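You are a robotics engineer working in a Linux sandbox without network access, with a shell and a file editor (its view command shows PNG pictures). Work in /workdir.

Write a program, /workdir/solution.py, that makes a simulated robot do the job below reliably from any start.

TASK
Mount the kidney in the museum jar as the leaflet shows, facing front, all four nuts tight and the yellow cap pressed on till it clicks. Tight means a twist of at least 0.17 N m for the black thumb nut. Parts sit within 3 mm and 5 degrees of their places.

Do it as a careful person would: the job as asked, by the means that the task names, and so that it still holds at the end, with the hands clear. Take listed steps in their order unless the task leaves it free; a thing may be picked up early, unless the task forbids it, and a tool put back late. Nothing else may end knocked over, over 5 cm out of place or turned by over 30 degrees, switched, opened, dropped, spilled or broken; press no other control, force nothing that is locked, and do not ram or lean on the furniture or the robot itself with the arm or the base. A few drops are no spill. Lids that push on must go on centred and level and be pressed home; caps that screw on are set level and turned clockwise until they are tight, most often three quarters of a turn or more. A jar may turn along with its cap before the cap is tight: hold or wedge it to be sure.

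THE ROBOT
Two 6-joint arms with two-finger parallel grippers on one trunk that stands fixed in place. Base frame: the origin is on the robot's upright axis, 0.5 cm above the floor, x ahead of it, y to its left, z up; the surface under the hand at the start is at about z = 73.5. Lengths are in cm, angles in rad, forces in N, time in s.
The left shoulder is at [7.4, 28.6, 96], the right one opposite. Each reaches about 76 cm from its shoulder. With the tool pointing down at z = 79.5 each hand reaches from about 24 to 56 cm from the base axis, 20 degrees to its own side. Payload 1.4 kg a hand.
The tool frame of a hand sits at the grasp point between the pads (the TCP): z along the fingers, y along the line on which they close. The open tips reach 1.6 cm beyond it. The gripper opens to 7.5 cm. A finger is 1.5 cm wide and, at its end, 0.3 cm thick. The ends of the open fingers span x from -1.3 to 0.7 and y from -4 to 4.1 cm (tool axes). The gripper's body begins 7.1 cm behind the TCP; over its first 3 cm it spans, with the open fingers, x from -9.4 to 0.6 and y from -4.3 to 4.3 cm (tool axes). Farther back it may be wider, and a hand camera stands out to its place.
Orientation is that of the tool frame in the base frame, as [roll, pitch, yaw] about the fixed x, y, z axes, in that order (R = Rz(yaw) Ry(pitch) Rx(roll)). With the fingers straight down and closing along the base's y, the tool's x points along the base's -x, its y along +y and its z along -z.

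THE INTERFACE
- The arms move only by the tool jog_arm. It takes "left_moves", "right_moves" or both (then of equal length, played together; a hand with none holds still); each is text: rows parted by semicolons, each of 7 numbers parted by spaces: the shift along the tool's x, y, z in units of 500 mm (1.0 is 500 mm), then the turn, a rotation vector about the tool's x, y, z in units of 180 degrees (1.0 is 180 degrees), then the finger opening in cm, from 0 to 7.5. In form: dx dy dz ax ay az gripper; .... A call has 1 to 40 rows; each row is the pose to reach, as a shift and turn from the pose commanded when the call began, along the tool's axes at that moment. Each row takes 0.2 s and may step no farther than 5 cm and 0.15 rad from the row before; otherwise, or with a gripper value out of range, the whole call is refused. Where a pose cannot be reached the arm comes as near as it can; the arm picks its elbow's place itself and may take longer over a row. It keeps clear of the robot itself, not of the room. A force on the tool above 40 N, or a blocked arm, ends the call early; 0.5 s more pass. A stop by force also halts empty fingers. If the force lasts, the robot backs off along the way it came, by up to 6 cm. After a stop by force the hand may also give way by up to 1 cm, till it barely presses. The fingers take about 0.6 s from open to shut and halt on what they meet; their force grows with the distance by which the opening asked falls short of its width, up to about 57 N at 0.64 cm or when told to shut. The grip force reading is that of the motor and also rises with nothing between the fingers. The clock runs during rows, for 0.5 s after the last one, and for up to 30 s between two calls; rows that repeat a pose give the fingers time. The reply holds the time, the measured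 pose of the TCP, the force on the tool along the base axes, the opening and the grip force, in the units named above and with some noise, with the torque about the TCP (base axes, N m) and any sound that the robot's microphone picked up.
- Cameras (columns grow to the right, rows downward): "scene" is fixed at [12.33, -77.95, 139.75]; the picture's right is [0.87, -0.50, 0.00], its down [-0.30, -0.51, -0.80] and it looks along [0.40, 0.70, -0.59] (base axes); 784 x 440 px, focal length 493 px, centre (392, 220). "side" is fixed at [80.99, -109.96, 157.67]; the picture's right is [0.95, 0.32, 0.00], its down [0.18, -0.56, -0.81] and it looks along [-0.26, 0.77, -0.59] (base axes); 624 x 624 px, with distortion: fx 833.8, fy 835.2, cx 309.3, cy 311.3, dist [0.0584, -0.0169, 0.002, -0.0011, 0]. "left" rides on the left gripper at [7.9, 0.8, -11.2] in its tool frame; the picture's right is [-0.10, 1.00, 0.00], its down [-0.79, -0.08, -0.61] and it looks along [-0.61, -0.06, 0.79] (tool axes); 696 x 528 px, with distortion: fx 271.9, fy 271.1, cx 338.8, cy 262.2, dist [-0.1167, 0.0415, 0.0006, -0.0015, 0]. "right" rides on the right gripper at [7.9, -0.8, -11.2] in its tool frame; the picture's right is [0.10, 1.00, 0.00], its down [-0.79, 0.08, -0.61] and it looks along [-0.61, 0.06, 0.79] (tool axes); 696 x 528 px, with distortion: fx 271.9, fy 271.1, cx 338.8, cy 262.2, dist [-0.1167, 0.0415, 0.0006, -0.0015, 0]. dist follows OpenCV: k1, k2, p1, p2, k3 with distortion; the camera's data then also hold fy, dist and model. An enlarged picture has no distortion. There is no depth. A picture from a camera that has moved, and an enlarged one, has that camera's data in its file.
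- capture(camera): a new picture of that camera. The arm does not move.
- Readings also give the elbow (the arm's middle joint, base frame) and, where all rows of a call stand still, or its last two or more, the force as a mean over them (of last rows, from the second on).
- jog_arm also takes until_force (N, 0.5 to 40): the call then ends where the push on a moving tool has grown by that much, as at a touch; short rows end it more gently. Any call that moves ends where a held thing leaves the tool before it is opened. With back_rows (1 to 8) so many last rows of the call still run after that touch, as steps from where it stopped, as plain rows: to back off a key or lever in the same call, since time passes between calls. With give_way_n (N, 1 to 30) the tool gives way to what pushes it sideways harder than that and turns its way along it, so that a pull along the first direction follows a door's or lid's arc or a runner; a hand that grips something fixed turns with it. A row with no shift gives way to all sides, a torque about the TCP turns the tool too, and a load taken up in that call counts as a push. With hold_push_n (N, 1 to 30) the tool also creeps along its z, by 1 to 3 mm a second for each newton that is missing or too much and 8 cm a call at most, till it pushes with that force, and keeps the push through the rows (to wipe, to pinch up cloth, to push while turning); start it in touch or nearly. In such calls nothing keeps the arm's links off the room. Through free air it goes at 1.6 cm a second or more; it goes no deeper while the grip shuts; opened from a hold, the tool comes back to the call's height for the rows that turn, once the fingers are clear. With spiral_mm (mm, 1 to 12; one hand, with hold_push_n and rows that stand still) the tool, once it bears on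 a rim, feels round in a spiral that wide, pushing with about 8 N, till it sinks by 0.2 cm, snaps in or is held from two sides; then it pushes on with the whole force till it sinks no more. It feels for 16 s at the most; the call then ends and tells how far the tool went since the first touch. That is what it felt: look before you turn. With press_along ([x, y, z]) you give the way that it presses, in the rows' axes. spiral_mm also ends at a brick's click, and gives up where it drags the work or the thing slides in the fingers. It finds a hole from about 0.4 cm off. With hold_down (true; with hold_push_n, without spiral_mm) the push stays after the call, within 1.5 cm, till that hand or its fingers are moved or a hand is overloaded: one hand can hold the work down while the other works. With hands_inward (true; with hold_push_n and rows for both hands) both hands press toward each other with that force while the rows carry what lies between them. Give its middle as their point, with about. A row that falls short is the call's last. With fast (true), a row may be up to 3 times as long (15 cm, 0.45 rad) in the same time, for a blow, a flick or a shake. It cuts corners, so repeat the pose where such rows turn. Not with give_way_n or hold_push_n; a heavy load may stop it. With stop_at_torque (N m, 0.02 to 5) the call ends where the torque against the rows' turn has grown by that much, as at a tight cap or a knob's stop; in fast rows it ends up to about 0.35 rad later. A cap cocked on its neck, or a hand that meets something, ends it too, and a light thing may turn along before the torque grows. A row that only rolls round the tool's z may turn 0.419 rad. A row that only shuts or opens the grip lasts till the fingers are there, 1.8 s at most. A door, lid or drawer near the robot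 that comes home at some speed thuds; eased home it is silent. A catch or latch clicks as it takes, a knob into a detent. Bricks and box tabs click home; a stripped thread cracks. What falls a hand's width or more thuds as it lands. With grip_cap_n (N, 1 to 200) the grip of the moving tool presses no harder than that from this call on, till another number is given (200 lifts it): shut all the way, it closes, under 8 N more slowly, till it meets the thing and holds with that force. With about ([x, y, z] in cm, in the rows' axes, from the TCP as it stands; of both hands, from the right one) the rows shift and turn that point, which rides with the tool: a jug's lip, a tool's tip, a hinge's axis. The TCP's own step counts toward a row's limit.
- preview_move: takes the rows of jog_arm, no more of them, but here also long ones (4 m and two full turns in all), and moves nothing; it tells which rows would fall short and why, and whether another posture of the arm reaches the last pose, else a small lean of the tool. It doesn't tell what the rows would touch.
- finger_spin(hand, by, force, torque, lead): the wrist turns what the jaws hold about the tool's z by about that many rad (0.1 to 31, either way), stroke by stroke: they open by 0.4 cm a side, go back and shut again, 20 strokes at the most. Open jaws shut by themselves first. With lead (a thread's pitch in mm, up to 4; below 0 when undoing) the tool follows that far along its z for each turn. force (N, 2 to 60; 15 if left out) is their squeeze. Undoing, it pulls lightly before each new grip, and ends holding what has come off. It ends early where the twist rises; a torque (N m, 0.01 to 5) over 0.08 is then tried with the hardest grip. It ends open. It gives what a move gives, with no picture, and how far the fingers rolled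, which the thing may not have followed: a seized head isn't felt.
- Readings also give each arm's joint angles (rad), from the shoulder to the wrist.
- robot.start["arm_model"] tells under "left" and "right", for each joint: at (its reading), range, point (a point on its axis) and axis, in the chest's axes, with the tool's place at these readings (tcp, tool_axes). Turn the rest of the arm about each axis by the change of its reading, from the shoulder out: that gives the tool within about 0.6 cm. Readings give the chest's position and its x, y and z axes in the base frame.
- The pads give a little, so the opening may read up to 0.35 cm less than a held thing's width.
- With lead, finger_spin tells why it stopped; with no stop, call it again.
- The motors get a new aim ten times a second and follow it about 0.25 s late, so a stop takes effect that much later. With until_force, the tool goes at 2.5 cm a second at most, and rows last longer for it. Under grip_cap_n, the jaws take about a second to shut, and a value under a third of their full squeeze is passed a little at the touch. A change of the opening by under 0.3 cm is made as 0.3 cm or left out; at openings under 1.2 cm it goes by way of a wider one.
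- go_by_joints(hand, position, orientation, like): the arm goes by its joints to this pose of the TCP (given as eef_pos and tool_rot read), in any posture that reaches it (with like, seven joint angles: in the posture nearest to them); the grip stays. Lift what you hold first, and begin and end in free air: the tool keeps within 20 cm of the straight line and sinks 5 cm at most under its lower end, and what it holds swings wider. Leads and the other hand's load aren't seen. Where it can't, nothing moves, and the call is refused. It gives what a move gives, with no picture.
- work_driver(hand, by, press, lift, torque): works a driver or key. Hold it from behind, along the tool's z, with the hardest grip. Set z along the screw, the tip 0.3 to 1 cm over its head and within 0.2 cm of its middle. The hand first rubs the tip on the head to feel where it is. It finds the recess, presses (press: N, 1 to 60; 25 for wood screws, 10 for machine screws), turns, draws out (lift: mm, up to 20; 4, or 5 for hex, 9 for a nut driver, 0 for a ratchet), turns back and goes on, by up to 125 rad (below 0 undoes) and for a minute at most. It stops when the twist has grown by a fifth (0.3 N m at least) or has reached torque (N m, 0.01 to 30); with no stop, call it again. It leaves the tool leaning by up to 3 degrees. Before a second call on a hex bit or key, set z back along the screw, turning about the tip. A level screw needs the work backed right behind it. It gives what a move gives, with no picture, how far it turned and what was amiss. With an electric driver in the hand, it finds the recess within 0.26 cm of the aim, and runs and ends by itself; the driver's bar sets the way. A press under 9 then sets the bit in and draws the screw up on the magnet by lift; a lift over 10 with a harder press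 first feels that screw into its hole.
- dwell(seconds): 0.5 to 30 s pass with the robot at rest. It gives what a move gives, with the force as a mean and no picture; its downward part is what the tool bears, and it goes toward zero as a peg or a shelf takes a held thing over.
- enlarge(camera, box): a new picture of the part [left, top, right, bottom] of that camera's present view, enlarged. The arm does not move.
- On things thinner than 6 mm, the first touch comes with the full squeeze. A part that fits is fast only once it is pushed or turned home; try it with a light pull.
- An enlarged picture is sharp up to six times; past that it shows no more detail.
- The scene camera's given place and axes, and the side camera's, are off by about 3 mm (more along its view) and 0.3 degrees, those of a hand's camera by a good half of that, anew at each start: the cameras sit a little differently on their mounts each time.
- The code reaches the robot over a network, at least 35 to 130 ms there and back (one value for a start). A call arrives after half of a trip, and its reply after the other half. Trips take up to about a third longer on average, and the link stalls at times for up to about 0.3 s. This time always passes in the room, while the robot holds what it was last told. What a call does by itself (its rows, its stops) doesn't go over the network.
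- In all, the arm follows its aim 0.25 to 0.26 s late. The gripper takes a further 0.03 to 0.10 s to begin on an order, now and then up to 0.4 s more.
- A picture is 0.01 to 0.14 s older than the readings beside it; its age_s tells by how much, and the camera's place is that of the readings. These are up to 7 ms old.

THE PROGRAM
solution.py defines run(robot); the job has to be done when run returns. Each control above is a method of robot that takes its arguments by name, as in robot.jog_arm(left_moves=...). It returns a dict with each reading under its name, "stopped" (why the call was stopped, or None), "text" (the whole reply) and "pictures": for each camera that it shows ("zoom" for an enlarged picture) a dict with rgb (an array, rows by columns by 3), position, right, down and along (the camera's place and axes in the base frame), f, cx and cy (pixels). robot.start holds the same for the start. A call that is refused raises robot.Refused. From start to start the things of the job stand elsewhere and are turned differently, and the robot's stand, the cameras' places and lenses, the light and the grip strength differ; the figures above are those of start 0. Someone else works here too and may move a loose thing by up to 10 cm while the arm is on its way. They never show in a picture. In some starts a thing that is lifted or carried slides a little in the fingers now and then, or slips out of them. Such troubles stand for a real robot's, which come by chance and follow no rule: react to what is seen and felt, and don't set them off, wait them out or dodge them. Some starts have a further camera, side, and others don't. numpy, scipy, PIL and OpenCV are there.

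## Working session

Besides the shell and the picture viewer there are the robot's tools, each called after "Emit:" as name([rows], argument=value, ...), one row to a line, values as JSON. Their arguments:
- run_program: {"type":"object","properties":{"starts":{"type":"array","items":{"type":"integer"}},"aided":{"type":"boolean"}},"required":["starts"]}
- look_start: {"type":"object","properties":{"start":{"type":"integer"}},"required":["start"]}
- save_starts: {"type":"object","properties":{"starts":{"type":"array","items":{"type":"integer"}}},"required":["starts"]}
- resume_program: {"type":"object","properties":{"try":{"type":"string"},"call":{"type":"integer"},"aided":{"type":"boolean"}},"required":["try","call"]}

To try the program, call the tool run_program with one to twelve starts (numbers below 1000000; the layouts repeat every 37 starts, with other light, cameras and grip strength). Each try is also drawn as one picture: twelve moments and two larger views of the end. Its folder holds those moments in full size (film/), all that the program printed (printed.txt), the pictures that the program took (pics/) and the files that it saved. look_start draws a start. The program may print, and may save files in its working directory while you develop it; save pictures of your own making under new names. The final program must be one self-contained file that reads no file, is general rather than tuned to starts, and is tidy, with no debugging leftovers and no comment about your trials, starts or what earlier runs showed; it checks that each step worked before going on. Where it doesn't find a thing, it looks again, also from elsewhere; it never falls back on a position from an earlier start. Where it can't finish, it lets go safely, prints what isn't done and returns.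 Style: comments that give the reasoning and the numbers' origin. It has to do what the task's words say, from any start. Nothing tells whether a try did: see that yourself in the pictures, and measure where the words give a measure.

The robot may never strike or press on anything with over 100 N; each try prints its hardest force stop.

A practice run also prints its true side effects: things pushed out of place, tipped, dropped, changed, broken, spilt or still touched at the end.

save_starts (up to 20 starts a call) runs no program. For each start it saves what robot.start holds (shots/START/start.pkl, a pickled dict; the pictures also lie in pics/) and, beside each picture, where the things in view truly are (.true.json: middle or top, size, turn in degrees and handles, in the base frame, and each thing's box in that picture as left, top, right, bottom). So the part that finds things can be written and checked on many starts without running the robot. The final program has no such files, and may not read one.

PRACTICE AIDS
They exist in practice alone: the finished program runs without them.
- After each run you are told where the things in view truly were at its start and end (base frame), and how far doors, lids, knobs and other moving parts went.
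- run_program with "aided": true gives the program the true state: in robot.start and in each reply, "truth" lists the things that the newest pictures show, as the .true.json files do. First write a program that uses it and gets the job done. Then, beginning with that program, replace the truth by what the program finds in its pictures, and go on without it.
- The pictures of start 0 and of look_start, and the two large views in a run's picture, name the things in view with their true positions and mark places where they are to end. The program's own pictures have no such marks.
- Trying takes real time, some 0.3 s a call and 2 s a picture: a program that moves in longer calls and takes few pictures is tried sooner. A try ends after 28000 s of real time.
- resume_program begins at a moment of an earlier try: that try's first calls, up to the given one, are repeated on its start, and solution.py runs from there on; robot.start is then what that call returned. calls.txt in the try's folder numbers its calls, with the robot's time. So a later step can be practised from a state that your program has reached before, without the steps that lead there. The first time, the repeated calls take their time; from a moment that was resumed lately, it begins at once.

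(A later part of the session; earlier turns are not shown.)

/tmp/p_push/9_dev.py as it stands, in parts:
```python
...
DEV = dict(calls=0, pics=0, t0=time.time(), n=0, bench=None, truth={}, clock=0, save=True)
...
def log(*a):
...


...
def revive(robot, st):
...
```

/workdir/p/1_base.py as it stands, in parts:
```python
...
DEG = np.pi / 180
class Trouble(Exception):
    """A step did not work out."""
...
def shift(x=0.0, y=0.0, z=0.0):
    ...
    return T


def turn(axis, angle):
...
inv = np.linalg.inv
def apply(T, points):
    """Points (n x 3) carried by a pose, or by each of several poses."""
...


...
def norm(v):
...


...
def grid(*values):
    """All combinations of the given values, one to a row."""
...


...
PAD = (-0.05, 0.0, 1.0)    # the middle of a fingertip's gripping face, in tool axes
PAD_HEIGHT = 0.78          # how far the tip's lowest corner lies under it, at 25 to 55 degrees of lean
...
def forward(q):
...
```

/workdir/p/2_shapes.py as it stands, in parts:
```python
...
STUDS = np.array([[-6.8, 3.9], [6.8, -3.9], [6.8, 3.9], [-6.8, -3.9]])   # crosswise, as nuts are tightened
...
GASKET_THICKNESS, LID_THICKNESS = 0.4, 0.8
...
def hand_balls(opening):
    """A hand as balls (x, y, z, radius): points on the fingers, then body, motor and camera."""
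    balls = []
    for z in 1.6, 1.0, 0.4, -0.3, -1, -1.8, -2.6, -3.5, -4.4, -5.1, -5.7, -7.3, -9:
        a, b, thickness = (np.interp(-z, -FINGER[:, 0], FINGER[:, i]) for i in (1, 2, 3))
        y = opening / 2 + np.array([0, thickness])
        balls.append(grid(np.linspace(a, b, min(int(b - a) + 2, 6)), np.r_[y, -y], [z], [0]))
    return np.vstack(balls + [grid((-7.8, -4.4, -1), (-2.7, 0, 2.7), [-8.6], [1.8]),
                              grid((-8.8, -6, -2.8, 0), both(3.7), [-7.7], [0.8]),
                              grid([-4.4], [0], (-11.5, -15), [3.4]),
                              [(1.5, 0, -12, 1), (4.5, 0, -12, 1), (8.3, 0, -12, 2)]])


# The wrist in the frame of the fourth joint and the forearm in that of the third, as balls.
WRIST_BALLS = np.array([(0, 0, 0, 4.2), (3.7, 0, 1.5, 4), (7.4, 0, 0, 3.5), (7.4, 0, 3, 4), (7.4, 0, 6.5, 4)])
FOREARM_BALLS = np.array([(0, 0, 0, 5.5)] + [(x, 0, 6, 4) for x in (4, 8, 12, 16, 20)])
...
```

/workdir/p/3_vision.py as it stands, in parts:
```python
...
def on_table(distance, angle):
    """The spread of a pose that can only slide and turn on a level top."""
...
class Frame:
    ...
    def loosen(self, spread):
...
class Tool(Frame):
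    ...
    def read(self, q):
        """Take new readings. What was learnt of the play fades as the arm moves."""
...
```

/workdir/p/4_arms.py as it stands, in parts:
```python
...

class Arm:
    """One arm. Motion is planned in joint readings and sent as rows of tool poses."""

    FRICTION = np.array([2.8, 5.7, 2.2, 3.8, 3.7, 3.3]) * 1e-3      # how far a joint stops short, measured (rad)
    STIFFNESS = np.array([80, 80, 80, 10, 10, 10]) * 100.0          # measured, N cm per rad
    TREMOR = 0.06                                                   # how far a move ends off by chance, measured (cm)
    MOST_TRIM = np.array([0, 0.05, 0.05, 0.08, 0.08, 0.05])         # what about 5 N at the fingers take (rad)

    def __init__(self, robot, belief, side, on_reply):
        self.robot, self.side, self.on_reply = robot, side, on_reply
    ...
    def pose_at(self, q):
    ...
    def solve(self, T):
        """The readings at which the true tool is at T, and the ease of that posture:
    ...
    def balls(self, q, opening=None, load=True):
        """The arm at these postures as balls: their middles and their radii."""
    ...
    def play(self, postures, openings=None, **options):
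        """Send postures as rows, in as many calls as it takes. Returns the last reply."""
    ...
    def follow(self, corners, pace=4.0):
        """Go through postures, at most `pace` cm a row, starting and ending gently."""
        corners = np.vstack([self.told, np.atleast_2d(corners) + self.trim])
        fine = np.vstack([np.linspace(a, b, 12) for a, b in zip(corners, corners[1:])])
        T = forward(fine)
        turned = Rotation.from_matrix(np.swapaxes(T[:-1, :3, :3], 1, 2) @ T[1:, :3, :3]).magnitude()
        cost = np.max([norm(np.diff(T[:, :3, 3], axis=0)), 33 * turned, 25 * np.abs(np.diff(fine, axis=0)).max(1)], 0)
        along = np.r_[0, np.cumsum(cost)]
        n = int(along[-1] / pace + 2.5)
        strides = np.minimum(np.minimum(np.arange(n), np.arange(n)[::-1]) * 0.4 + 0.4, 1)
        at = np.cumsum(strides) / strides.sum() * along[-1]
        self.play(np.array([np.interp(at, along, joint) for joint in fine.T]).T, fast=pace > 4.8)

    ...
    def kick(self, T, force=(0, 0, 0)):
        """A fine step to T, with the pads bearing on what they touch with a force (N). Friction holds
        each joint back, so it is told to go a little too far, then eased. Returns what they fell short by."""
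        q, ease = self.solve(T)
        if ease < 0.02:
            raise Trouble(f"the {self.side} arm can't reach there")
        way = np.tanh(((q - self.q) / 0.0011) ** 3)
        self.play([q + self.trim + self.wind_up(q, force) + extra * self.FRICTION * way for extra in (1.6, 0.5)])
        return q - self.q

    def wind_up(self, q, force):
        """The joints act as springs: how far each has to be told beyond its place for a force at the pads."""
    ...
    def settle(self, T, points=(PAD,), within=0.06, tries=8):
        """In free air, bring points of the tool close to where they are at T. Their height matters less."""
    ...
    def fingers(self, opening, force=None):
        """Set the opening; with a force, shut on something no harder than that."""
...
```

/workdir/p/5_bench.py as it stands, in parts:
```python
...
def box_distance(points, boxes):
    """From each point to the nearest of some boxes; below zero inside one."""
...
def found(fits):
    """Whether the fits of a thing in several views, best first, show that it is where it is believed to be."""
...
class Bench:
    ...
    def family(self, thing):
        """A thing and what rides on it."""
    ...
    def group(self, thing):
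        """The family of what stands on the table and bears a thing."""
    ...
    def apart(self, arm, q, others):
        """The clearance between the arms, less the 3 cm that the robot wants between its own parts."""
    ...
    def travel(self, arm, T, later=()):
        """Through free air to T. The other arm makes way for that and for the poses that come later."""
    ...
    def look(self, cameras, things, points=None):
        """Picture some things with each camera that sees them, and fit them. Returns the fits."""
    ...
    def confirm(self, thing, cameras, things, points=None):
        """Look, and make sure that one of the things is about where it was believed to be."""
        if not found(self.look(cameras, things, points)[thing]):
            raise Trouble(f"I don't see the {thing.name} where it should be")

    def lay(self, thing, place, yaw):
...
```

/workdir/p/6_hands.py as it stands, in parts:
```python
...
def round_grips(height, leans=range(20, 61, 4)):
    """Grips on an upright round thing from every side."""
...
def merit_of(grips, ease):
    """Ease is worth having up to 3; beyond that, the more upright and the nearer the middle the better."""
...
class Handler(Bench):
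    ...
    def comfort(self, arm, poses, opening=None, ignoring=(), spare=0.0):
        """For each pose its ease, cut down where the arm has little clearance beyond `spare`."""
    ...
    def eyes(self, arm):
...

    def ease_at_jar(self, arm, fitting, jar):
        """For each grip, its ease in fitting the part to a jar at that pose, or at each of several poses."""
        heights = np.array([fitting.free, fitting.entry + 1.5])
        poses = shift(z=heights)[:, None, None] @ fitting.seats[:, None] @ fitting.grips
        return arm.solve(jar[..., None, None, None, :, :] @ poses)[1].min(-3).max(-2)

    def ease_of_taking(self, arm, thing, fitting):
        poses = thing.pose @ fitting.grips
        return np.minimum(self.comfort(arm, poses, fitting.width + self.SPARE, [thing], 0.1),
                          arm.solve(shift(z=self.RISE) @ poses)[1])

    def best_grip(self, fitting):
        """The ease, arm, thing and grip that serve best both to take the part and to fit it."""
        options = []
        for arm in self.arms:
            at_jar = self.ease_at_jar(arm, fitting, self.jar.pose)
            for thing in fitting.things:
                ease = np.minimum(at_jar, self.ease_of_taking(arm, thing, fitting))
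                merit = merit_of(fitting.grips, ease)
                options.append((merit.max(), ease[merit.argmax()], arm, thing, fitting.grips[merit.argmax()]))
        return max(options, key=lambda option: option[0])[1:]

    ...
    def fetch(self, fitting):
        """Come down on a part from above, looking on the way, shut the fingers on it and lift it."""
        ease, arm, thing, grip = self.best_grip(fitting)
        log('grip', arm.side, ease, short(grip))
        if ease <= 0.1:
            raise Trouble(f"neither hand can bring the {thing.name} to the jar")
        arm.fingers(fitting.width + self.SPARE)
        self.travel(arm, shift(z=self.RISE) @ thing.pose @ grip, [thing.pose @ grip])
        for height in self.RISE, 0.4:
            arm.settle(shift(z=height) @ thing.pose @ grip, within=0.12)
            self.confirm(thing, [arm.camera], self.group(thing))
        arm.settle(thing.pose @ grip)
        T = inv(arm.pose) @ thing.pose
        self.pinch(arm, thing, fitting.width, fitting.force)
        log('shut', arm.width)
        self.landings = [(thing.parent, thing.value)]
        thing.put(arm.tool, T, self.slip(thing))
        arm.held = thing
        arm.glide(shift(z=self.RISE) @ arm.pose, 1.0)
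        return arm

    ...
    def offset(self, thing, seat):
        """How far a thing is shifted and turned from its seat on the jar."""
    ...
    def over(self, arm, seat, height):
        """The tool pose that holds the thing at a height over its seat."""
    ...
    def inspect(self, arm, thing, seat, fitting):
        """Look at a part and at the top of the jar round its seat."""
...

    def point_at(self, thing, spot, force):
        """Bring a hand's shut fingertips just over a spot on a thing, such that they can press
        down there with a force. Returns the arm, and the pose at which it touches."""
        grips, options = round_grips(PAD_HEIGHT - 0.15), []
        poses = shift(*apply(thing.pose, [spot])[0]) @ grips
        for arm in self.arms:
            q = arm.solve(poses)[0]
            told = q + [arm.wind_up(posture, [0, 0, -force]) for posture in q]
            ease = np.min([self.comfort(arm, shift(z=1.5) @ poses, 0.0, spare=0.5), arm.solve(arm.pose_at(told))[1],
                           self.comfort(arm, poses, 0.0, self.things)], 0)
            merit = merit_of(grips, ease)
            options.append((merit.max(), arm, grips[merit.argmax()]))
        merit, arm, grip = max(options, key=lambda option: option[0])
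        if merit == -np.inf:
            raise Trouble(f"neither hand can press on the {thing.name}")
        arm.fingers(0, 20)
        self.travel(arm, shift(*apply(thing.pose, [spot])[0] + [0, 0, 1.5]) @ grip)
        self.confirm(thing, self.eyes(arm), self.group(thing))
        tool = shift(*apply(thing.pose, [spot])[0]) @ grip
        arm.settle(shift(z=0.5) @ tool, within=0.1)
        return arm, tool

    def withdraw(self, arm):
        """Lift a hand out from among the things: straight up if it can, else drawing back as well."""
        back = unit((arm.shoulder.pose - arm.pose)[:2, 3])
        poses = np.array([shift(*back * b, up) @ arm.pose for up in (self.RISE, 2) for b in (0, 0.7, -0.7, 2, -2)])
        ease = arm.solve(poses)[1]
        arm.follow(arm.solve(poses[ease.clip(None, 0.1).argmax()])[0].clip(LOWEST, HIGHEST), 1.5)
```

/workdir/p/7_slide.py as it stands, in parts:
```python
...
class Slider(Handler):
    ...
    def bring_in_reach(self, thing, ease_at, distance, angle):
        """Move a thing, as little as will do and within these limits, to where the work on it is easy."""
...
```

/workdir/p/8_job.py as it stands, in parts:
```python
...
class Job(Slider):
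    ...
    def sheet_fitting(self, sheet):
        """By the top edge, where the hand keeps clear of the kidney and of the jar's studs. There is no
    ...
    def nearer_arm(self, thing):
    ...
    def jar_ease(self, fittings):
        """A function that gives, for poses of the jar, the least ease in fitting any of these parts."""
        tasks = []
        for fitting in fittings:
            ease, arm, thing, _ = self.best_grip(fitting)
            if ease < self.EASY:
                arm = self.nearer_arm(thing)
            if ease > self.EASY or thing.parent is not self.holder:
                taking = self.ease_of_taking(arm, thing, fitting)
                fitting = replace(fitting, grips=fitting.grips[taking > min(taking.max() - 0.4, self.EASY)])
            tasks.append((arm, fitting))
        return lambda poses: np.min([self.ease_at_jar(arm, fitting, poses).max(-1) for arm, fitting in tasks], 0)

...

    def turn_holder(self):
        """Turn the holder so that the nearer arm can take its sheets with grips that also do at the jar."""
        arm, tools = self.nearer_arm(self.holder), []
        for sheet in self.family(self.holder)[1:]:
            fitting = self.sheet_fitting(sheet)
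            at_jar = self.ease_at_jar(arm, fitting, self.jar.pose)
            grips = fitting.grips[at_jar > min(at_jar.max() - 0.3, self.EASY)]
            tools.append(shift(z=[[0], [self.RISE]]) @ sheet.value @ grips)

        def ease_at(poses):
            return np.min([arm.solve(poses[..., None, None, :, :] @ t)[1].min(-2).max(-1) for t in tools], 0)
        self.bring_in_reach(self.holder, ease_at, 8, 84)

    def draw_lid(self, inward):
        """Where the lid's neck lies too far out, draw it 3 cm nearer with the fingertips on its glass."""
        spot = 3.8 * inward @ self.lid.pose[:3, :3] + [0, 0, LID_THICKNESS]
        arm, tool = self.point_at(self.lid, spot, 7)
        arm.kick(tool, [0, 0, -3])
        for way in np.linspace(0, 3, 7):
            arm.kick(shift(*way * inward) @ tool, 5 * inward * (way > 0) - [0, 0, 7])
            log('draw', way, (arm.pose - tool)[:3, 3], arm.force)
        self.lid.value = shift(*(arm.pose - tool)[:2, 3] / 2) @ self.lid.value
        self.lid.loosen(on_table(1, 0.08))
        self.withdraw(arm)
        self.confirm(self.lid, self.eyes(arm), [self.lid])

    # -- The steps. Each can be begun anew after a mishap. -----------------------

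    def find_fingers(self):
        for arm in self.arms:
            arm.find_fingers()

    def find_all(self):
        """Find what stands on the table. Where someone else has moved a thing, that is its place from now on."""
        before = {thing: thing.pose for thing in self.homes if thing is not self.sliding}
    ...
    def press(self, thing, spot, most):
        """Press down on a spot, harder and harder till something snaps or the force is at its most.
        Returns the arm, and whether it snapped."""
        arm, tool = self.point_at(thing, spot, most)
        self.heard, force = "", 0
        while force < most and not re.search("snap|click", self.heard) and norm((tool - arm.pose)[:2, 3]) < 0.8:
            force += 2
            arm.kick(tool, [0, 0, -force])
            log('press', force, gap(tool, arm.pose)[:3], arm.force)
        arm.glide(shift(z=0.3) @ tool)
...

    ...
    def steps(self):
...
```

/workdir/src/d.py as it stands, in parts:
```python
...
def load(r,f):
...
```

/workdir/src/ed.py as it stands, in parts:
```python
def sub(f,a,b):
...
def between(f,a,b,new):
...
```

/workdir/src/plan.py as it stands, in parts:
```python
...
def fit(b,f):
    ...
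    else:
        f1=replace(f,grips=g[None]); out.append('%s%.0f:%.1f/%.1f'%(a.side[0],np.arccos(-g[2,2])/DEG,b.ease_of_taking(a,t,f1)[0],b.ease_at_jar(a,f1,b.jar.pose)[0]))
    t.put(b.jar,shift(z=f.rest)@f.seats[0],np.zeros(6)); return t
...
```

View /workdir/v/m.jpg

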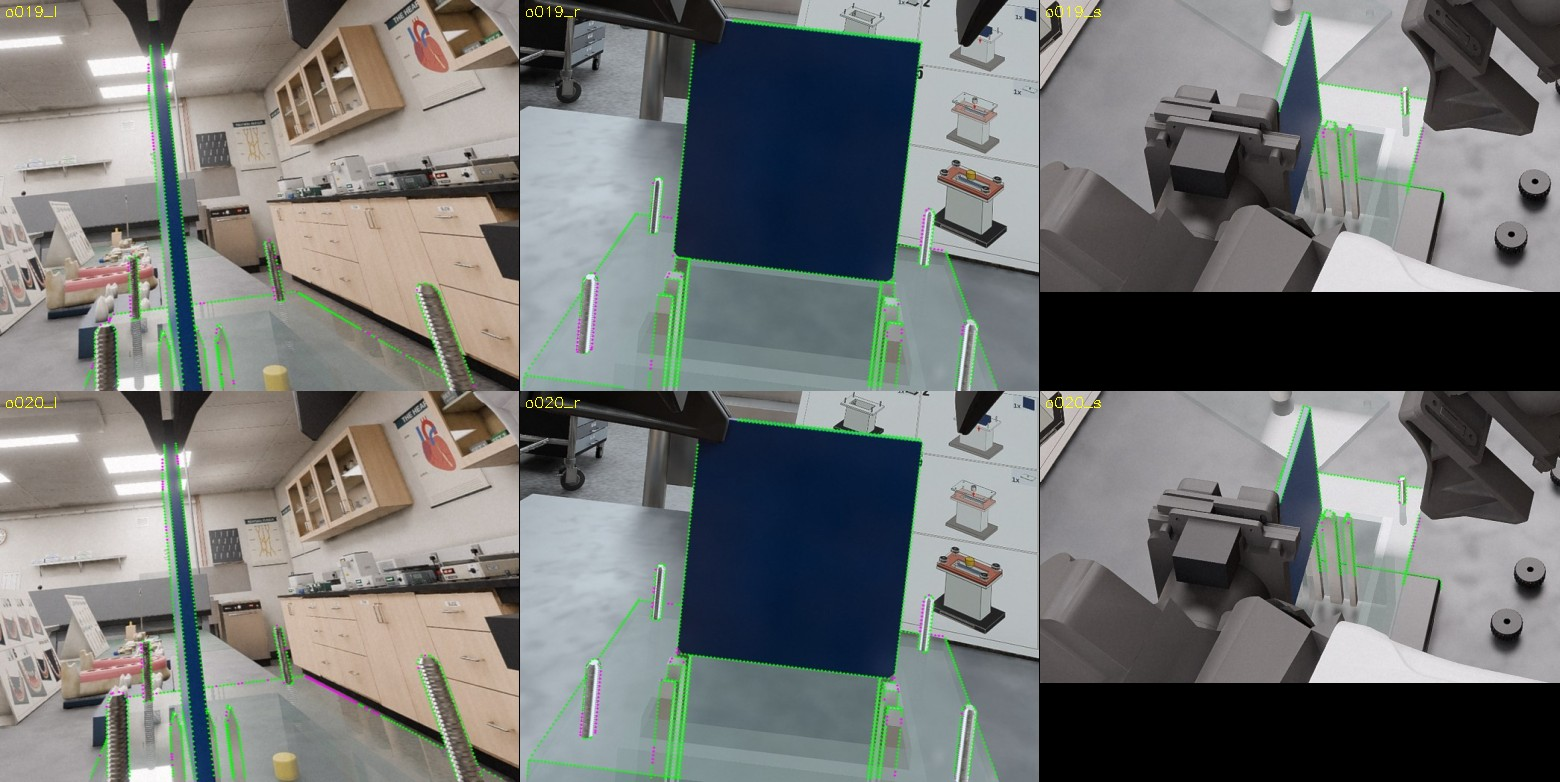

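```bash
cd /workdir && cat src/d.py; cat > t2.py <<'E'
def run(robot):
    st=pickle.load(open('/workdir/runs/036_start9/s019.pkl','rb'))[0]
    b=revive(robot,st); arm=b.left; f=b.sheet_fitting(b.plate); seat=f.seats[0]
    b.inspect(arm,b.plate,seat,f)
    arm.settle(b.over(arm,seat,12.1),apply(b.plate.value,f.keys),0.07)
    for h in (11.45,11.1,10.75,10.4,9.2,8,6.8,5.6,4.4):
        arm.kick(b.over(arm,seat,h))
        print(h,b.offset(b.plate,seat)[:3],arm.q,arm.told,arm.force,arm.torque,arm.solve(b.over(arm,seat,h))[1],b.apart(arm,arm.q,b.right.q))
    print(DEV['last']['text'])
    for c in ('scene','right','side'):
        try: robot.capture(camera=c)
        except Exception as e: print(e)
E
./mk t2.py; python3 - <<'E'
import pickle
print(pickle.load(open('/workdir/runs/036_start9/s019.pkl','rb'))[0]['calls'])
E
```

```text
import sys,json,glob,pickle,time
for f in sorted(glob.glob('/workdir/p/[1-8]*.py')): exec(compile(open(f).read(),f,'exec'))
np.set_printoptions(precision=2,suppress=True,linewidth=220)
LAY=pickle.load(open('/workdir/v/lay.pkl','rb'))
def camT(c):
    U,_,V=np.linalg.svd(np.array([c['right'],c['down'],c['along']]).T); T=shift(*c['position']); T[:3,:3]=U@V; return T
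def montage(ims,f='a.jpg',cols=3,w=660,bgr=False,labels=None):
    h=int(w*524/696); o=[]
    for i,im in enumerate(ims):
        s=min(w/im.shape[1],h/im.shape[0]); im=cv2.resize(im if bgr else im[:,:,::-1],None,fx=s,fy=s,interpolation=cv2.INTER_AREA)[:h,:w]
        c=np.zeros((h,w,3),np.uint8); c[:im.shape[0],:im.shape[1]]=im; cv2.putText(c,str(labels[i] if labels else i),(4,16),0,0.55,(0,255,0),1); o.append(c)
    while len(o)%cols: o.append(o[0]*0)
    cv2.imwrite('/workdir/v/'+f,np.vstack([np.hstack(o[i:i+cols]) for i in range(0,len(o),cols)]),[cv2.IMWRITE_JPEG_QUALITY,90])

import os; os.makedirs('/tmp/w',exist_ok=True); os.chdir('/tmp/w')
exec(compile(open('/workdir/p/9_dev.py').read(),'9_dev','exec')); LOGF=sys.stdout; DEV['save']=False
def rundir(r): return glob.glob('/workdir/runs/'+(r.replace('.','*_start') if '.' in r else r+'_*'))[0]
def load(r,f):
    x=pickle.load(open(glob.glob(rundir(r)+'/'+f+'*.pkl')[0],'rb'))
    if isinstance(x,dict): return revive(None,x)
    b=revive(None,x[0]); cams={'scene':b.scene,'left':b.left.camera,'right':b.right.camera}
    views=[View({**p,'rgb':cv2.imdecode(p['jpg'],1)[:,:,::-1]},cams[p['cam']]) for p in x[1]]
    return b,views,(x[2] if isinstance(x[2],str) else [b.belief.frames[i] for i in x[2]])
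_st=pickle.load(open('/workdir/shots/0/start.pkl','rb'))
def ideal(k):
    b=Job(Spy(None,_st)); o=LAY[k]; b.table.value=shift(z=o['z'])
    for t,T in [(b.jar,o['jar']),(b.holder,o['holder']),(b.gasket,o['gasket']),(b.lid,o['lid']),(b.cap,o['cap'])]+list(zip(b.nuts,o['nuts'])): b.lay(t,T[:3,3],yaw_of(T))
    b.rest.put(b.table,shift(z=-REST_HEIGHT)@b.gasket.value,np.zeros(6))
    for a in b.arms: a.tool.readings=a.told=b.parking(a); a.shoulder.shape=arm_shape(a.q)
    return b
117
```

Emit:
resume_program(try="036_start9", call=117)

```text
start 9: the program ran to its end; ended at 142 s after 22 calls; force stops 0; side effects: jar backing is still touched; jar mount is still touched; picture: runs/037_start9/film.png
truly, at the start (base frame, cm): blue backing plate middle [66.2, 25.8, 79.9], turned -106.0 degrees; kidney mount middle [59.4, 27.8, 79.8], turned -106.0 degrees; red fibre gasket middle [45.4, 21.9, 75.1], turned -89.0 degrees; clear jar lid middle [72.2, -23.7, 74.9], turned -25.0 degrees; black thumb nut middle [47.0, -9.6, 74.2], turned -18.0 degrees; black thumb nut middle [45.9, -20.4, 74.2], turned 8.0 degrees; black thumb nut middle [47.8, -4.3, 74.2], turned -2.0 degrees; black thumb nut middle [54.5, -22.4, 74.2], turned 39.0 degrees; yellow filler cap middle [51.4, -36.2, 74.3], turned 114.0 degrees; gasket rest middle [45.4, 21.9, 74.2], turned -89.0 degrees; museum jar middle [59.9, 2.2, 81.8], turned -88.0 degrees; plate holder middle [62.7, 26.8, 75.2], turned -106.0 degrees
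truly, at the end (base frame, cm): blue backing plate middle [61.9, 2.3, 88.4], turned -88.0 degrees; kidney mount middle [59.8, 23.4, 79.9], turned -55.0 degrees; red fibre gasket middle [45.4, 21.9, 75.1], turned -89.0 degrees; clear jar lid middle [72.2, -23.7, 74.9], turned -25.0 degrees; black thumb nut middle [47.0, -9.6, 74.2], turned -18.0 degrees; black thumb nut middle [45.9, -20.4, 74.2], turned 8.0 degrees; black thumb nut middle [47.8, -4.3, 74.2], turned -2.0 degrees; black thumb nut middle [54.5, -22.4, 74.2], turned 39.0 degrees; yellow filler cap middle [51.4, -36.2, 74.3], turned 114.0 degrees; museum jar middle [59.9, 2.2, 81.8], turned -88.0 degrees; plate holder middle [62.6, 25.5, 75.2], turned -55.0 degrees; gasket rest middle [45.4, 21.9, 74.2], turned -89.0 degrees; leaflet middle [98.6, -14.6, 86.7], turned -97.0 degrees
11.45 [-0.08  0.05 11.76] [-0.13  0.98 -0.73  0.44 -1.33  0.75] [-0.13  0.97 -0.73  0.44 -1.34  0.76] [-10.9  -1.3  -1.3] [-0.01 -0.06  0.04] 1.8588851400860618 2.751024993507536
11.1 [ 0.08  0.05 11.13] [-0.13  0.98 -0.71  0.41 -1.33  0.74] [-0.13  0.98 -0.72  0.42 -1.34  0.75] [-6.5 -0.2 -1.2] [ 0.05 -0.03  0.  ] 1.8592706541009973 2.5991599351390677
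10.75 [-0.07  0.11 11.07] [-0.13  0.98 -0.71  0.42 -1.33  0.75] [-0.13  0.98 -0.71  0.41 -1.34  0.76] [-2.2 -0.3 -0.6] [ 0.03 -0.04 -0.02] 1.8596562909018655 2.692991124683605
10.4 [-0.01 -0.02 10.28] [-0.13  0.98 -0.69  0.39 -1.33  0.74] [-0.13  0.98 -0.69  0.4  -1.34  0.75] [ 7.4 -0.2 -0.9] [ 0.01  0.02 -0.01] 1.8600420505023418 2.5683020742064446
9.2 [-0.14  0.08  9.51] [-0.13  0.99 -0.66  0.36 -1.33  0.75] [-0.13  0.99 -0.66  0.35 -1.34  0.75] [0.4 0.5 1.1] [0.09 0.05 0.  ] 1.8613655873094204 2.8410664113112665
8 [-0.01 -0.02  8.13] [-0.13  1.   -0.62  0.32 -1.33  0.74] [-0.13  1.   -0.63  0.31 -1.34  0.75] [ 1.5  0.2 -0.2] [ 0.06  0.05 -0.02] 1.862690568351093 3.059466847037716
6.8 [0.01 0.02 7.04] [-0.13  1.01 -0.6   0.29 -1.33  0.75] [-0.13  1.01 -0.6   0.27 -1.34  0.75] [-7.6  0.  -1.9] [ 0.02 -0.06  0.  ] 1.864016994179527 3.5658410935062896
5.6 [0.05 0.05 6.93] [-0.13  1.01 -0.59  0.26 -1.33  0.73] [-0.13  1.02 -0.57  0.24 -1.34  0.75] [2.6 1.2 4. ] [0.59 0.18 0.03] 1.8653448653473226 3.662544424542175
4.4 [0.24 0.1  7.04] [-0.13  1.01 -0.58  0.22 -1.33  0.71] [-0.13  1.03 -0.55  0.2  -1.34  0.75] [6.  2.6 4.6] [1.34 0.38 0.08] 1.866674182407464 3.6205479077950145
clock: 141.7
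left_eef_pos: [61.7, 7.04, 94.18]
left_tool_rot: [2.674, 1.412, 1.155]
left_force: [6.0, 2.6, 4.6]
left_ft_torque: [1.34, 0.38, 0.08]
left_width: 0.4
left_grasp_force: 53.1
left_joint angles: [0.131, 1.005, 0.0, 0.995, 0.223, 0.236, -0.712]
left_elbow: [30.07, 26.79, 110.1]
right_eef_pos: [50.78, 2.29, 102.87]
right_tool_rot: [-3.129, 0.899, 3.128]
right_force: [-1.9, -3.3, -1.1]
right_ft_torque: [0.01, 0.02, 0.0]
right_width: 7.52
right_grasp_force: 0.0
right_joint angles: [0.757, 0.646, 0.0, 0.962, 0.808, 2.159, 0.548]
right_elbow: [18.99, -17.69, 117.09]
left joints allow a turn about the tool's z of: [1.222, -1.047]
chest position: [-0.03, 0.0, 95.99]
chest axes: [[1.0, 0.0, 0.0002], [0.0, 1.0, 0.0], [-0.0002, 0.0, 1.0]]
```

```bash
cd /workdir && ls runs/037_start9/pics | tail; ./m 037.9 3 600 'pics/*[1-9]*_scene' 'pics/*[1-9]*_right' 'pics/*[1-9]*_side'
```

```text
140_zoom.json
140_zoom.png
141_zoom.json
141_zoom.png
159_scene.json
159_scene.png
160_right.json
160_right.png
161_side.json
161_side.png
```

View /workdir/v/m.jpg

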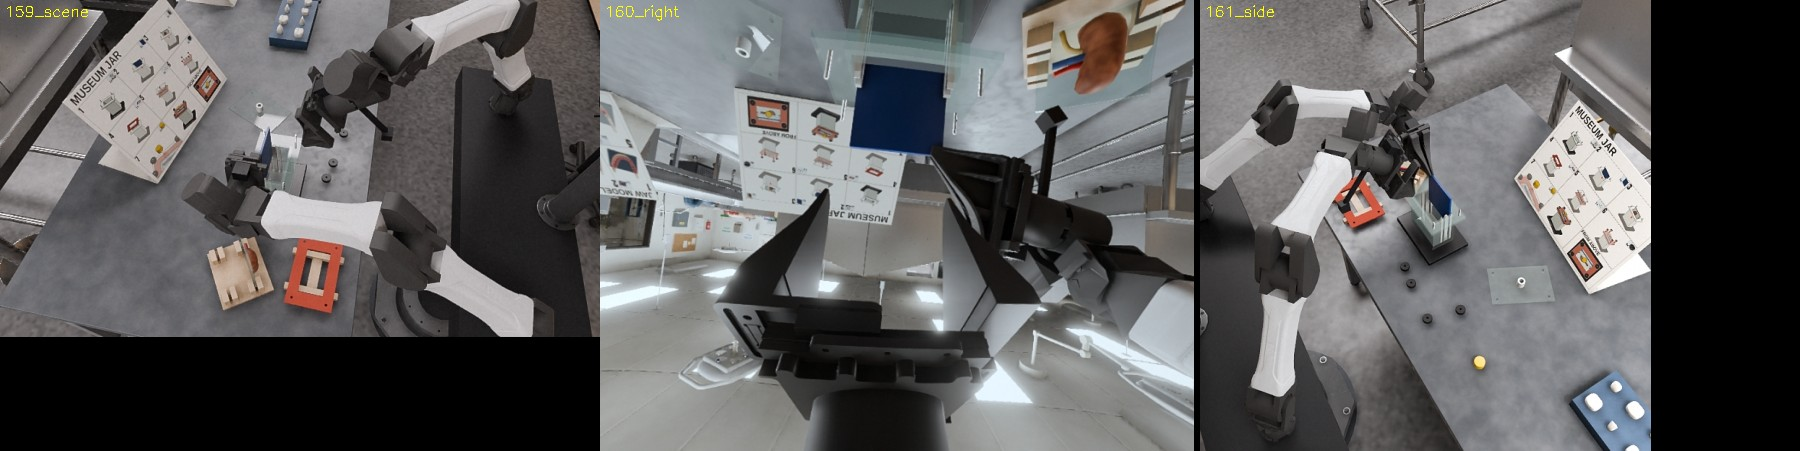

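```bash
cd /workdir && ./L 036.5 'STEP 7' 'guess' 170 | head -60; cat runs/036_start5/printed.txt | cut -c1-200
```

```text
[241 380s] ===== STEP 7 the lid on the gasket clock 303.4
[247 388s] o027 0.4s r:0.82 l:0.65 s:0.82 lid (78.16 -15.27 -0.00 | 0.0 0.0 -133.1) d0.11
[250 391s] draw 0.0 [-0.14 -0.01 -0.26] [0.7 0.5 6.7]
[251 393s] draw 0.5 [-1.7 -0.38 -0.57] [-8.2 -1.6 10.1]
[252 394s] draw 1.0 [-2.05 -0.48 -0.5 ] [-1.3 -0.7 10.3]
[253 394s] draw 1.5 [-2.53 -0.53 -0.49] [0.2 0. 9.8]
[254 396s] draw 2.0 [-2.85 -0.57 -0.52] [ 3.1 0.4 10.3]
[255 397s] draw 2.5 [-3.37 -0.56 -0.47] [2.5 1.3 9.5]
[256 398s] draw 3.0 [-3.73 -0.7 -0.51] [ 2. 0.9 11.5]
[261 403s] o028 0.6s r:0.83 l:0.65 s:0.81 lid (78.14 -15.29 0.00 | 0.0 0.0 -133.1) d1.87
[267 407s] o029 0.5s r:0.76 l:0.68 s:0.81 lid (78.14 -15.30 0.00 | 0.0 0.0 -133.1) d0.01
[276 413s] draw 0.0 [-0.27 0.02 -0.24] [-2.3 -0.8 7.5]
[277 414s] draw 0.5 [-1.62 -0.39 -0.4 ] [5.9 1. 6.9]
[278 415s] draw 1.0 [-2.04 -0.47 -0.45] [1.6 0.5 9.1]
[279 416s] draw 1.5 [-2.36 -0.47 -0.48] [2.8 0.5 9.2]
[280 417s] draw 2.0 [-2.94 -0.58 -0.51] [ 0.9 -0.7 10.9]
[281 418s] draw 2.5 [-3.39 -0.42 -0.57] [-0.9 0.4 10. ]
[282 419s] draw 3.0 [-3.93 -0.72 -0.45] [5.7 2. 7.3]
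[287 424s] o030 0.4s r:0.79 l:0.65 s:0.81 lid (78.11 -15.31 0.00 | 0.0 0.0 -133.1) d1.96
[287 424s] grip left -31.166034979373265 (0.39 0.00 2.92 | 180.0 20.0 0.0)
[287 424s] TROUBLE neither hand can bring the lid to the jar
[294 431s] o031 0.8s l:0.91 r:0.92 s:0.87 holder (49.17 25.72 -0.00 | -0.0 0.0 -52.0) d0.05
[298 440s] o032 6.4s l:0.78/0.88/0.52/0.96 r:0.85/0.62/0.87/0.97 s:0.76/0.65/0.69/0.96 jar (56.69 3.33 -0.00 | -0.0 0.0 -59.4) d0.03; blue p (0.05 1.99 2.17 | -0.1 0.0 0.
[302 445s] o033 0.3s l:0.71 r:0.86 s:0.87 lid (78.13 -15.29 0.00 | 0.0 0.0 -133.1) d0.01
[306 447s] o034 0.2s l:0.95 r:0.95 s:0.91 cap (57.66 -23.73 0.00 | 0.0 0.0 180.0) d0.02
[310 450s] o035 0.2s l:0.66 r:0.90 s:0.91 nut (64.73 -8.75 0.00 | -0.0 0.0 -180.0) d0.01
[314 452s] o036 0.2s l:0.96 r:0.88 s:0.95 nut (48.36 -4.50 -0.00 | -0.0 0.0 180.0) d0.00
[318 455s] o037 0.3s l:0.92 r:0.91 s:0.92 nut (50.37 -19.18 -0.00 | -0.0 0.0 -180.0) d0.01
[322 457s] o038 0.2s l:0.93 r:0.92 s:0.90 nut (52.10 -25.18 -0.00 | -0.0 0.0 180.0) d0.01
[328 463s] o039 0.3s r:0.87 l:0.66 s:0.82 lid (78.12 -15.28 0.00 | 0.0 0.0 -133.1) d0.01
[336 468s] draw 0.0 [-0.31 -0.06 -0.15] [4.1 0.7 5.7]
[337 469s] draw 0.5 [-1.26 -0.2 -0.39] [-1.4 -1. 10.5]
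[338 470s] draw 1.0 [-2. -0.41 -0.48] [-2. -0.1 11. ]
[339 471s] draw 1.5 [-2.47 -0.49 -0.55] [-5.5 -1.5 11. ]
[340 472s] draw 2.0 [-2.95 -0.49 -0.54] [-2.7 0.6 10.9]
[341 474s] draw 2.5 [-3.47 -0.55 -0.39] [6.4 1. 7.1]
[342 475s] draw 3.0 [-3.84 -0.84 -0.56] [-2.3 -0.3 10.1]
[347 480s] o040 0.5s r:0.80 l:0.60 s:0.82 lid (78.09 -15.30 0.00 | 0.0 0.0 -133.0) d1.94
[353 484s] o041 0.4s r:0.81 l:0.61 s:0.80 lid (78.09 -15.30 0.00 | 0.0 0.0 -133.0) d0.00
[370 499s] o042 0.5s l:0.92 r:0.92 s:0.87 holder (49.15 25.74 -0.00 | -0.0 0.0 -52.0) d0.01
[374 508s] o043 6.4s l:0.78/0.86/0.57/0.97 r:0.85/0.64/0.87/0.97 s:0.75/0.63/0.70/0.96 jar (56.65 3.33 0.00 | -0.0 0.0 -59.4) d0.01; blue p (0.05 1.98 2.17 | -0.2 0.0 0.1
[378 512s] o044 0.3s l:0.75 r:0.86 s:0.87 lid (78.08 -15.30 0.00 | 0.0 0.0 -133.0) d0.01
[382 515s] o045 0.2s l:0.95 r:0.95 s:0.90 cap (57.62 -23.76 0.00 | 0.0 0.0 180.0) d0.01
[386 517s] o046 0.2s l:0.70 r:0.90 s:0.91 nut (64.68 -8.77 0.00 | -0.0 0.0 -180.0) d0.01
[390 519s] o047 0.2s l:0.96 r:0.85 s:0.95 nut (48.31 -4.53 -0.00 | -0.0 0.0 180.0) d0.00
[394 522s] o048 0.2s l:0.93 r:0.91 s:0.92 nut (50.33 -19.21 -0.00 | -0.0 0.0 -180.0) d0.01
[398 524s] o049 0.2s l:0.91 r:0.92 s:0.90 nut (52.06 -25.21 -0.00 | -0.0 0.0 -180.0) d0.00
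[404 529s] o050 0.4s r:0.85 l:0.64 s:0.80 lid (78.05 -15.30 0.00 | 0.0 0.0 -133.0) d0.01
[409 533s] draw 0.0 [-0.04 -0.21 -0.28] [4.2 1. 6.4]
[410 534s] draw 0.5 [-1.66 -0.53 -0.5 ] [-1.5 -0.5 8. ]
[411 535s] draw 1.0 [-1.89 -0.59 -0.45] [3.4 0.6 8.7]
[412 536s] draw 1.5 [-2.41 -0.61 -0.46] [ 2.2 0.5 10. ]
[413 537s] draw 2.0 [-2.9 -0.5 -0.52] [2. 0.4 9.5]
[414 538s] draw 2.5 [-3.34 -0.33 -0.54] [1.4 0.1 9.1]
[415 540s] draw 3.0 [-3.9 -0.48 -0.49] [0.1 0. 9. ]
[420 545s] o051 0.3s r:0.78 l:0.67 s:0.83 lid (78.03 -15.31 0.00 | 0.0 0.0 -133.0) d1.94
[426 549s] o052 0.3s r:0.86 l:0.68 s:0.80 lid (78.03 -15.31 0.00 | 0.0 0.0 -133.0) d0.00
[437 557s] o053 0.4s l:0.91 r:0.92 s:0.87 holder (49.10 25.74 -0.00 | -0.0 -0.0 -52.0) d0.01
[441 565s] o054 5.6s l:0.76/0.88/0.56/0.96 r:0.85/0.65/0.87/0.97 s:0.76/0.65/0.69/0.96 jar (56.61 3.33 0.00 | -0.0 0.0 -59.3) d0.00; blue p (0.05 1.98 2.17 | -0.2 0.0 0.1
[445 570s] o055 0.3s l:0.74 r:0.86 s:0.86 lid (78.03 -15.31 0.00 | 0.0 0.0 -133.0) d0.00
Mishap: neither hand can bring the lid to the jar
Mishap: row 1 steps farther than a row can; nothing moved
Mishap: row 1 steps farther than a row can; nothing moved
Mishap: row 1 steps farther than a row can; nothing moved
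Mishap: row 1 steps farther than a row can; nothing moved
FAILED the lid on the gasket
```

```bash
cd /workdir && cat > /tmp/e.py <<'E'
exec(open('/workdir/src/ed.py').read())
sub('4_arms.py','''        way = np.tanh(((q - self.q) / 0.0011) ** 3)
        self.play([q + self.trim + self.wind_up(q, force) + extra * self.FRICTION * way for extra in (1.6, 0.5)])
''','''        aim, way = q + self.wind_up(q, force), np.tanh(((q - self.q) / 0.0011) ** 3)
        if row_length(forward(self.told), forward(aim + self.trim)) > 4:
            self.follow(aim)
        self.play([aim + self.trim + extra * self.FRICTION * way for extra in (1.6, 0.5)])
''')
sub('4_arms.py','''        turned = Rotation.from_matrix(np.swapaxes(T[:-1, :3, :3], 1, 2) @ T[1:, :3, :3]).magnitude()
        cost = np.max([norm(np.diff(T[:, :3, 3], axis=0)), 33 * turned, 25 * np.abs(np.diff(fine, axis=0)).max(1)], 0)
        along = np.r_[0, np.cumsum(cost)]
''','''        along = np.r_[0, np.cumsum(np.maximum(row_length(T[:-1], T[1:]), 25 * np.abs(np.diff(fine, axis=0)).max(1)))]
''')
sub('4_arms.py','''class Arm:
''','''def row_length(A, B):
    """The size of a step from A to B in cm, such that a row's 0.15 rad count as much as its 5 cm."""
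    D = inv(A) @ B
    return np.maximum(norm(D[..., :3, 3]), 5 / 0.15 * Rotation.from_matrix(D[..., :3, :3]).magnitude())


class Arm:
''')
sub('5_bench.py','''        """Look, and make sure that one of the things is about where it was believed to be."""
        if not found(self.look(cameras, things, points)[thing]):
            raise Trouble(f"I don't see the {thing.name} where it should be")
''','''        """Make sure that one of some things is about where it was believed to be; if in doubt, with all cameras."""
        for chosen in cameras, [self.scene, self.left.camera, self.right.camera]:
            if found(self.look(chosen, things, points)[thing]):
                return
        raise Trouble(f"I don't see the {thing.name} where it should be")
''')
sub('6_hands.py','''            self.confirm(thing, [arm.camera], self.group(thing))
        arm.settle(thing.pose @ grip)''','''            self.confirm(group[0], [arm.camera], group)
        arm.settle(thing.pose @ grip)''')
sub('6_hands.py','''        arm.fingers(fitting.width + self.SPARE)
        self.travel(''','''        group = self.group(thing)
        arm.fingers(fitting.width + self.SPARE)
        self.travel(''')
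between('6_hands.py','    def ease_at_jar','    def ease_of_taking','''    def ease_at_jar(self, arm, fitting, jar, holder):
        """For each grip, its ease in fitting the part with the jar and the holder at these poses.
        One of the two may be an array of poses."""
        heights = np.array([fitting.free, fitting.entry + 1.5])
        tools = shift(z=heights)[:, None, None] @ fitting.seats[:, None] @ fitting.grips
        ease = arm.solve(jar[..., None, None, None, :, :] @ tools)[1].min(-3)
        if fitting.things == [self.plate]:      # the camera hangs low under the hand, and the other sheet still stands there
            on_mount = (inv(holder @ self.mount.value) @ jar)[..., None, None, :, :] @ tools[0]
            clear = box_distance(apply(on_mount, CAMERA_BALLS[:, :3]), self.mount.shape.boxes) - CAMERA_BALLS[:, 3]
            ease = np.minimum(ease, clear.min(-1) - 0.3)
        return ease.max(-2)

''')
sub('6_hands.py','at_jar = self.ease_at_jar(arm, fitting, self.jar.pose)','at_jar = self.ease_at_jar(arm, fitting, self.jar.pose, self.holder.pose)')
sub('2_shapes.py','''                              grid([-4.4], [0], (-11.5, -15), [3.4]),
                              [(1.5, 0, -12, 1), (4.5, 0, -12, 1), (8.3, 0, -12, 2)]])


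# The wrist in the frame of the fourth joint and the forearm in that of the third, as balls.
''','''                              grid([-4.4], [0], (-11.5, -15), [3.4]), CAMERA_BALLS])


# The camera and its bracket on the tool, the wrist on the fourth joint and the forearm on the third, as balls.
CAMERA_BALLS = np.array([(1.5, 0, -12, 1), (3, 0, -12, 1), (5, 0, -12, 1), (8.3, 0, -12, 2)])
''')
sub('8_job.py','''        return lambda poses: np.min([self.ease_at_jar(arm, fitting, poses).max(-1) for arm, fitting in tasks], 0)''',
'''        return lambda poses: np.min([self.ease_at_jar(*task, poses, self.holder.pose).max(-1) for task in tasks], 0)''')
between('8_job.py','    def turn_holder','    # -- The steps.','''    def turn_holder(self):
        """Turn the holder so that the nearer arm can take its sheets with grips that also do at the jar."""
        arm = self.nearer_arm(self.holder)
        fittings = [self.sheet_fitting(sheet) for sheet in self.family(self.holder)[1:]]

        def ease_of(fitting, poses):
            tools = shift(z=[[0], [self.RISE]]) @ fitting.things[0].value @ fitting.grips
            taking = arm.solve(poses[..., None, None, :, :] @ tools)[1].min(-2)
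            return np.minimum(taking, self.ease_at_jar(arm, fitting, self.jar.pose, poses) + 0.5).max(-1)
        self.bring_in_reach(self.holder, lambda poses: np.min([ease_of(f, poses) for f in fittings], 0), 8, 84)

    def draw_lid(self, inward):
        """Where the lid's neck lies too far out, draw it 3 cm nearer. The fingertips would slide on its
        glass, so the hand is rolled a little and hooks the corner of one into the nearest hole."""
        holes = np.c_[STUDS, np.full(4, LID_THICKNESS)]
        opening, corner = 3.0, (0.45, -1.62, 1.6)
        grips = round_grips(0) @ shift(*PAD) @ turn("z", 12 * DEG) @ inv(shift(*corner))
        arm, tool = self.point_at(self.lid, holes[np.argmax(apply(self.lid.pose, holes) @ inward)], grips, opening, 4)
        for way in np.arange(-0.3, 3.1, 0.3):
            arm.kick(shift(*way * inward) @ tool, np.clip(2 * way, 0, 2) * inward - [0, 0, 3])
            log('draw', way, (arm.pose - tool)[:3, 3], arm.force)
        self.lid.value = shift(*(arm.pose - tool)[:2, 3] / 2) @ self.lid.value
        self.lid.loosen(on_table(1, 0.15))
        self.withdraw(arm)
        self.confirm(self.lid, self.eyes(arm), [self.lid])

''')
between('6_hands.py','    def point_at','    def withdraw','''    def point_at(self, thing, spot, grips, opening, force):
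        """Bring a hand just over a spot on a thing, in one of some poses round it, such that it can press
        down there with a force. Returns the arm, and the pose at which it touches."""
        def at_spot():
            return shift(*apply(thing.pose, [spot])[0])

        poses, options = at_spot() @ grips, []
        for arm in self.arms:
            q = arm.solve(poses)[0]
            told = q + [arm.wind_up(posture, [0, 0, -force]) for posture in q]
            ease = np.min([self.comfort(arm, shift(z=1.5) @ poses, opening, spare=0.5), arm.solve(arm.pose_at(told))[1],
                           self.comfort(arm, poses, opening, self.things)], 0)
            merit = merit_of(grips, ease)
            options.append((merit.max(), arm, grips[merit.argmax()]))
        merit, arm, grip = max(options, key=lambda option: option[0])
        if merit == -np.inf:
            raise Trouble(f"neither hand can press on the {thing.name}")
        arm.fingers(opening, 20)
        self.travel(arm, shift(z=1.5) @ at_spot() @ grip)
        for cameras in self.eyes(arm), [arm.camera]:
            self.confirm(thing, cameras, self.group(thing))
            arm.settle(shift(z=0.4) @ at_spot() @ grip, [inv(grip)[:3, 3]])
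        return arm, at_spot() @ grip

''')
sub('8_job.py','arm, tool = self.point_at(thing, spot, most)','arm, tool = self.point_at(thing, spot, round_grips(PAD_HEIGHT - 0.15), 0, most)')
E
python3 /tmp/e.py; sed -i 's/b.ease_at_jar(a,f1,b.jar.pose)/b.ease_at_jar(a,f1,b.jar.pose,b.holder.pose)/' src/plan.py; time Q=1 ./pl
```

```text
 0 H hl-3.0:49 l81:2.2/2.3 l69:3.7/2.9 (2.0  49) hl-2.8:49 (0.1   0) J  r38:1.7/6.8 r24:9.3/3.1 | 9s
 1 H l69:4.9/3.3 l66:5.8/3.5   J  r38:1.7/1.7 r40:3.1/3.5 | 1s
 2 H hl-4.2:55 l75:2.4/2.9 l69:3.8/2.9 (0.4  11) (0.4  11) J  r35:1.7/1.9 r36:3.5/3.1 | 8s
 3 H hl-4.2:52 l75:3.2/4.6 l48:3.6/3.1 (2.3  28) hl-2.8:43 (0.6  -1) J  l15:1.8/2.0 r36:3.8/3.2 | 9s
 4 H hl-4.2:49 l75:3.0/4.9 l45:4.2/3.5 (0.2  28) hl-2.8:37 (0.3  -0) J  l15:1.8/2.6 r44:9.6/3.4 | 8s
 5 H l54:7.5/2.9 l54:8.2/3.9   J  l33:1.7/2.5 FAIL | 0s
 6 H hl-4.2:49 l75:1.5/1.2 l75:4.5/2.8 (1.7  28) hl-2.8:40 (0.2  -1) J  l30:1.7/1.7 r52:5.0/3.6 | 8s
 7 H hl-4.2:49 l69:3.4/4.2 l57:6.9/3.0 (0.3  16) (0.3  16) J  l20:1.8/2.2 r32:6.1/3.2 | 8s
 8 H hl+4.2:52 hl-4.2:49 l84:2.9/2.5 l81:4.9/3.0 (3.9  64) hl-2.8:49 (1.2   9) J  l55:1.3/1.9 r48:4.9/3.5 | 8s
 9 H hl-4.2:55 l84:2.2/1.4 l81:3.0/2.0 (2.9  50) hl-2.8:40 (0.4   0) J  l52:1.7/1.5 r56:0.7/0.3 | 8s
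10 H l87:0.7/0.8 l69:2.8/4.1   J  l28:1.7/2.1 r36:12.7/3.4 | 1s
11 H l66:1.0/1.1 l66:3.8/3.2   J  r15:1.8/3.0 r20:10.2/3.2 | 1s
12 H jl-3.0:49 l87:0.8/2.5 l66:3.1/3.0   J(0.4  10) (0.4  10) r30:1.7/4.9 r24:10.9/3.2 | 1s
13 H l60:4.2/3.5 l57:6.8/3.8   J  l25:1.8/1.9 r32:4.6/3.3 | 1s
14 H jl-3.0:52 hl-4.2:49 l87:2.8/2.7 l72:5.7/3.0 (2.0  41) hl-2.8:43 (1.1  -4) J(0.6  20) (0.6  20) l43:1.7/1.8 r44:7.3/3.0 | 9s
15 H jl-3.0:58 hl-4.2:49 l81:4.2/2.5 l81:6.1/3.0 (0.3  22) hl-2.8:49 (0.1  -0) J(0.3  15) (0.3  15) l52:1.0/1.3 r40:12.8/3.1 | 8s
16 H hl-4.2:55 l75:2.8/3.5 l66:5.2/3.6 (0.5  13) (0.5  13) J  l25:1.8/2.1 r32:9.8/3.0 | 9s
17 H hl-4.2:52 l72:3.3/4.8 l57:6.2/3.6 (2.6  37) hl-2.8:40 (0.3   2) J  l23:1.8/2.0 r40:3.9/3.5 | 9s
18 H jl-3.0:52 l81:2.4/3.2 l69:5.0/3.0   J(0.4  13) (0.4  13) r20:1.8/2.4 r24:10.2/3.0 | 1s
19 H hl-3.0:49 l75:2.8/2.8 l66:4.2/3.4 (0.0  49) hl-2.8:40 (0.1   0) J  l18:1.8/2.0 r36:10.0/3.2 | 10s
20 H hl-4.2:55 l81:2.2/1.6 l69:4.6/2.8 (0.4  35) hl-2.8:43 (0.4   0) J  l33:1.7/1.8 r36:3.9/3.9 | 8s
21 H hl-4.2:55 l75:2.5/3.1 l69:3.4/3.4 (0.6  27) hl-2.8:31 (0.2  -0) J  r35:1.7/1.8 r36:7.5/3.5 | 9s
22 H hl-4.2:55 l81:2.5/2.2 l78:3.4/2.8 (2.1  12) (2.1  12) J  r35:1.7/1.8 r40:3.5/5.0 | 8s
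23 H hl-4.2:52 l84:2.7/2.5 l78:3.8/2.9 (0.4   8) (0.4   8) J  r25:1.8/3.9 r52:0.5/4.8 | 8s
24 H jl-3.0:61 hl-4.2:49 l87:3.1/2.4 l75:4.7/3.9 (0.3  40) hl-2.8:43 (0.3  -0) J(0.2  11) (0.2  11) l50:1.2/0.9 r40:3.1/4.4 | 8s
25 H hl-4.2:49 l69:2.9/3.9 l42:5.9/3.1 (0.1   8) (0.1   8) J  l15:1.8/3.4 r52:4.7/3.9 | 8s
26 H hl-4.2:55 l57:3.3/3.3 l57:4.4/3.2 (0.2  29) hl-2.8:22 (0.5   2) J  l15:1.8/3.3 l40:3.9/4.8 | 8s
27 H jl-3.0:52 hl-4.2:52 l81:3.0/2.8 l75:5.3/3.1 (0.4  26) hl-2.8:43 (0.6   0) J(0.4  16) (0.4  16) l45:1.7/2.3 r52:1.7/1.2 | 9s
28 H hl-3.0:49 l84:2.3/0.8 l75:3.7/2.2 (2.0  45) hl-2.8:46 (0.3   0) J  l43:1.7/2.1 r32:11.5/3.0 | 8s
29 H r72:2.3/4.5 r69:3.2/5.0   J  l33:1.7/2.2 r24:10.4/3.0 | 1s
30 H jl-3.0:52 r81:1.9/1.2 hl-4.2:55 l72:3.2/3.2 (0.3  18) (0.3  18) J(0.3   7) (0.3   7) r28:1.7/3.1 r28:3.1/3.4 | 6s
31 H jl-3.0:58 hl-4.2:49 l81:2.8/3.8 l66:5.3/3.2 (0.5  25) hl-2.8:40 (0.6   1) J(0.1  20) (0.1  20) r45:1.7/2.3 r32:3.3/3.9 | 9s
32 H hl-4.2:46 l57:3.2/3.0 l54:6.1/3.5 (1.8  50) hl-2.8:34 (0.4   1) J  l20:1.8/2.3 r36:9.1/3.3 | 9s
33 H r66:3.7/4.4 r63:5.6/4.9   J  r18:1.8/3.8 r20:7.9/3.2 | 1s
34 H hl-3.0:49 l72:2.8/2.5 l69:3.4/2.8 (2.5  52) hl-2.8:40 (0.2  -1) J  l20:1.8/2.1 r40:11.3/3.2 | 9s
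35 H hl-4.2:49 l75:3.1/1.4 l75:6.1/2.9 (0.4  21) hl-2.8:43 (0.4   2) J  l33:1.7/1.8 r52:5.3/2.6 | 9s
36 H hl-3.0:49 l75:1.5/1.2 l75:4.5/2.7 (2.1  48) hl-2.8:43 (0.2   1) J  l35:1.7/1.9 r40:11.6/3.1 | 8s
real	2m17.798s
user	3m32.473s
sys	0m30.688s
```

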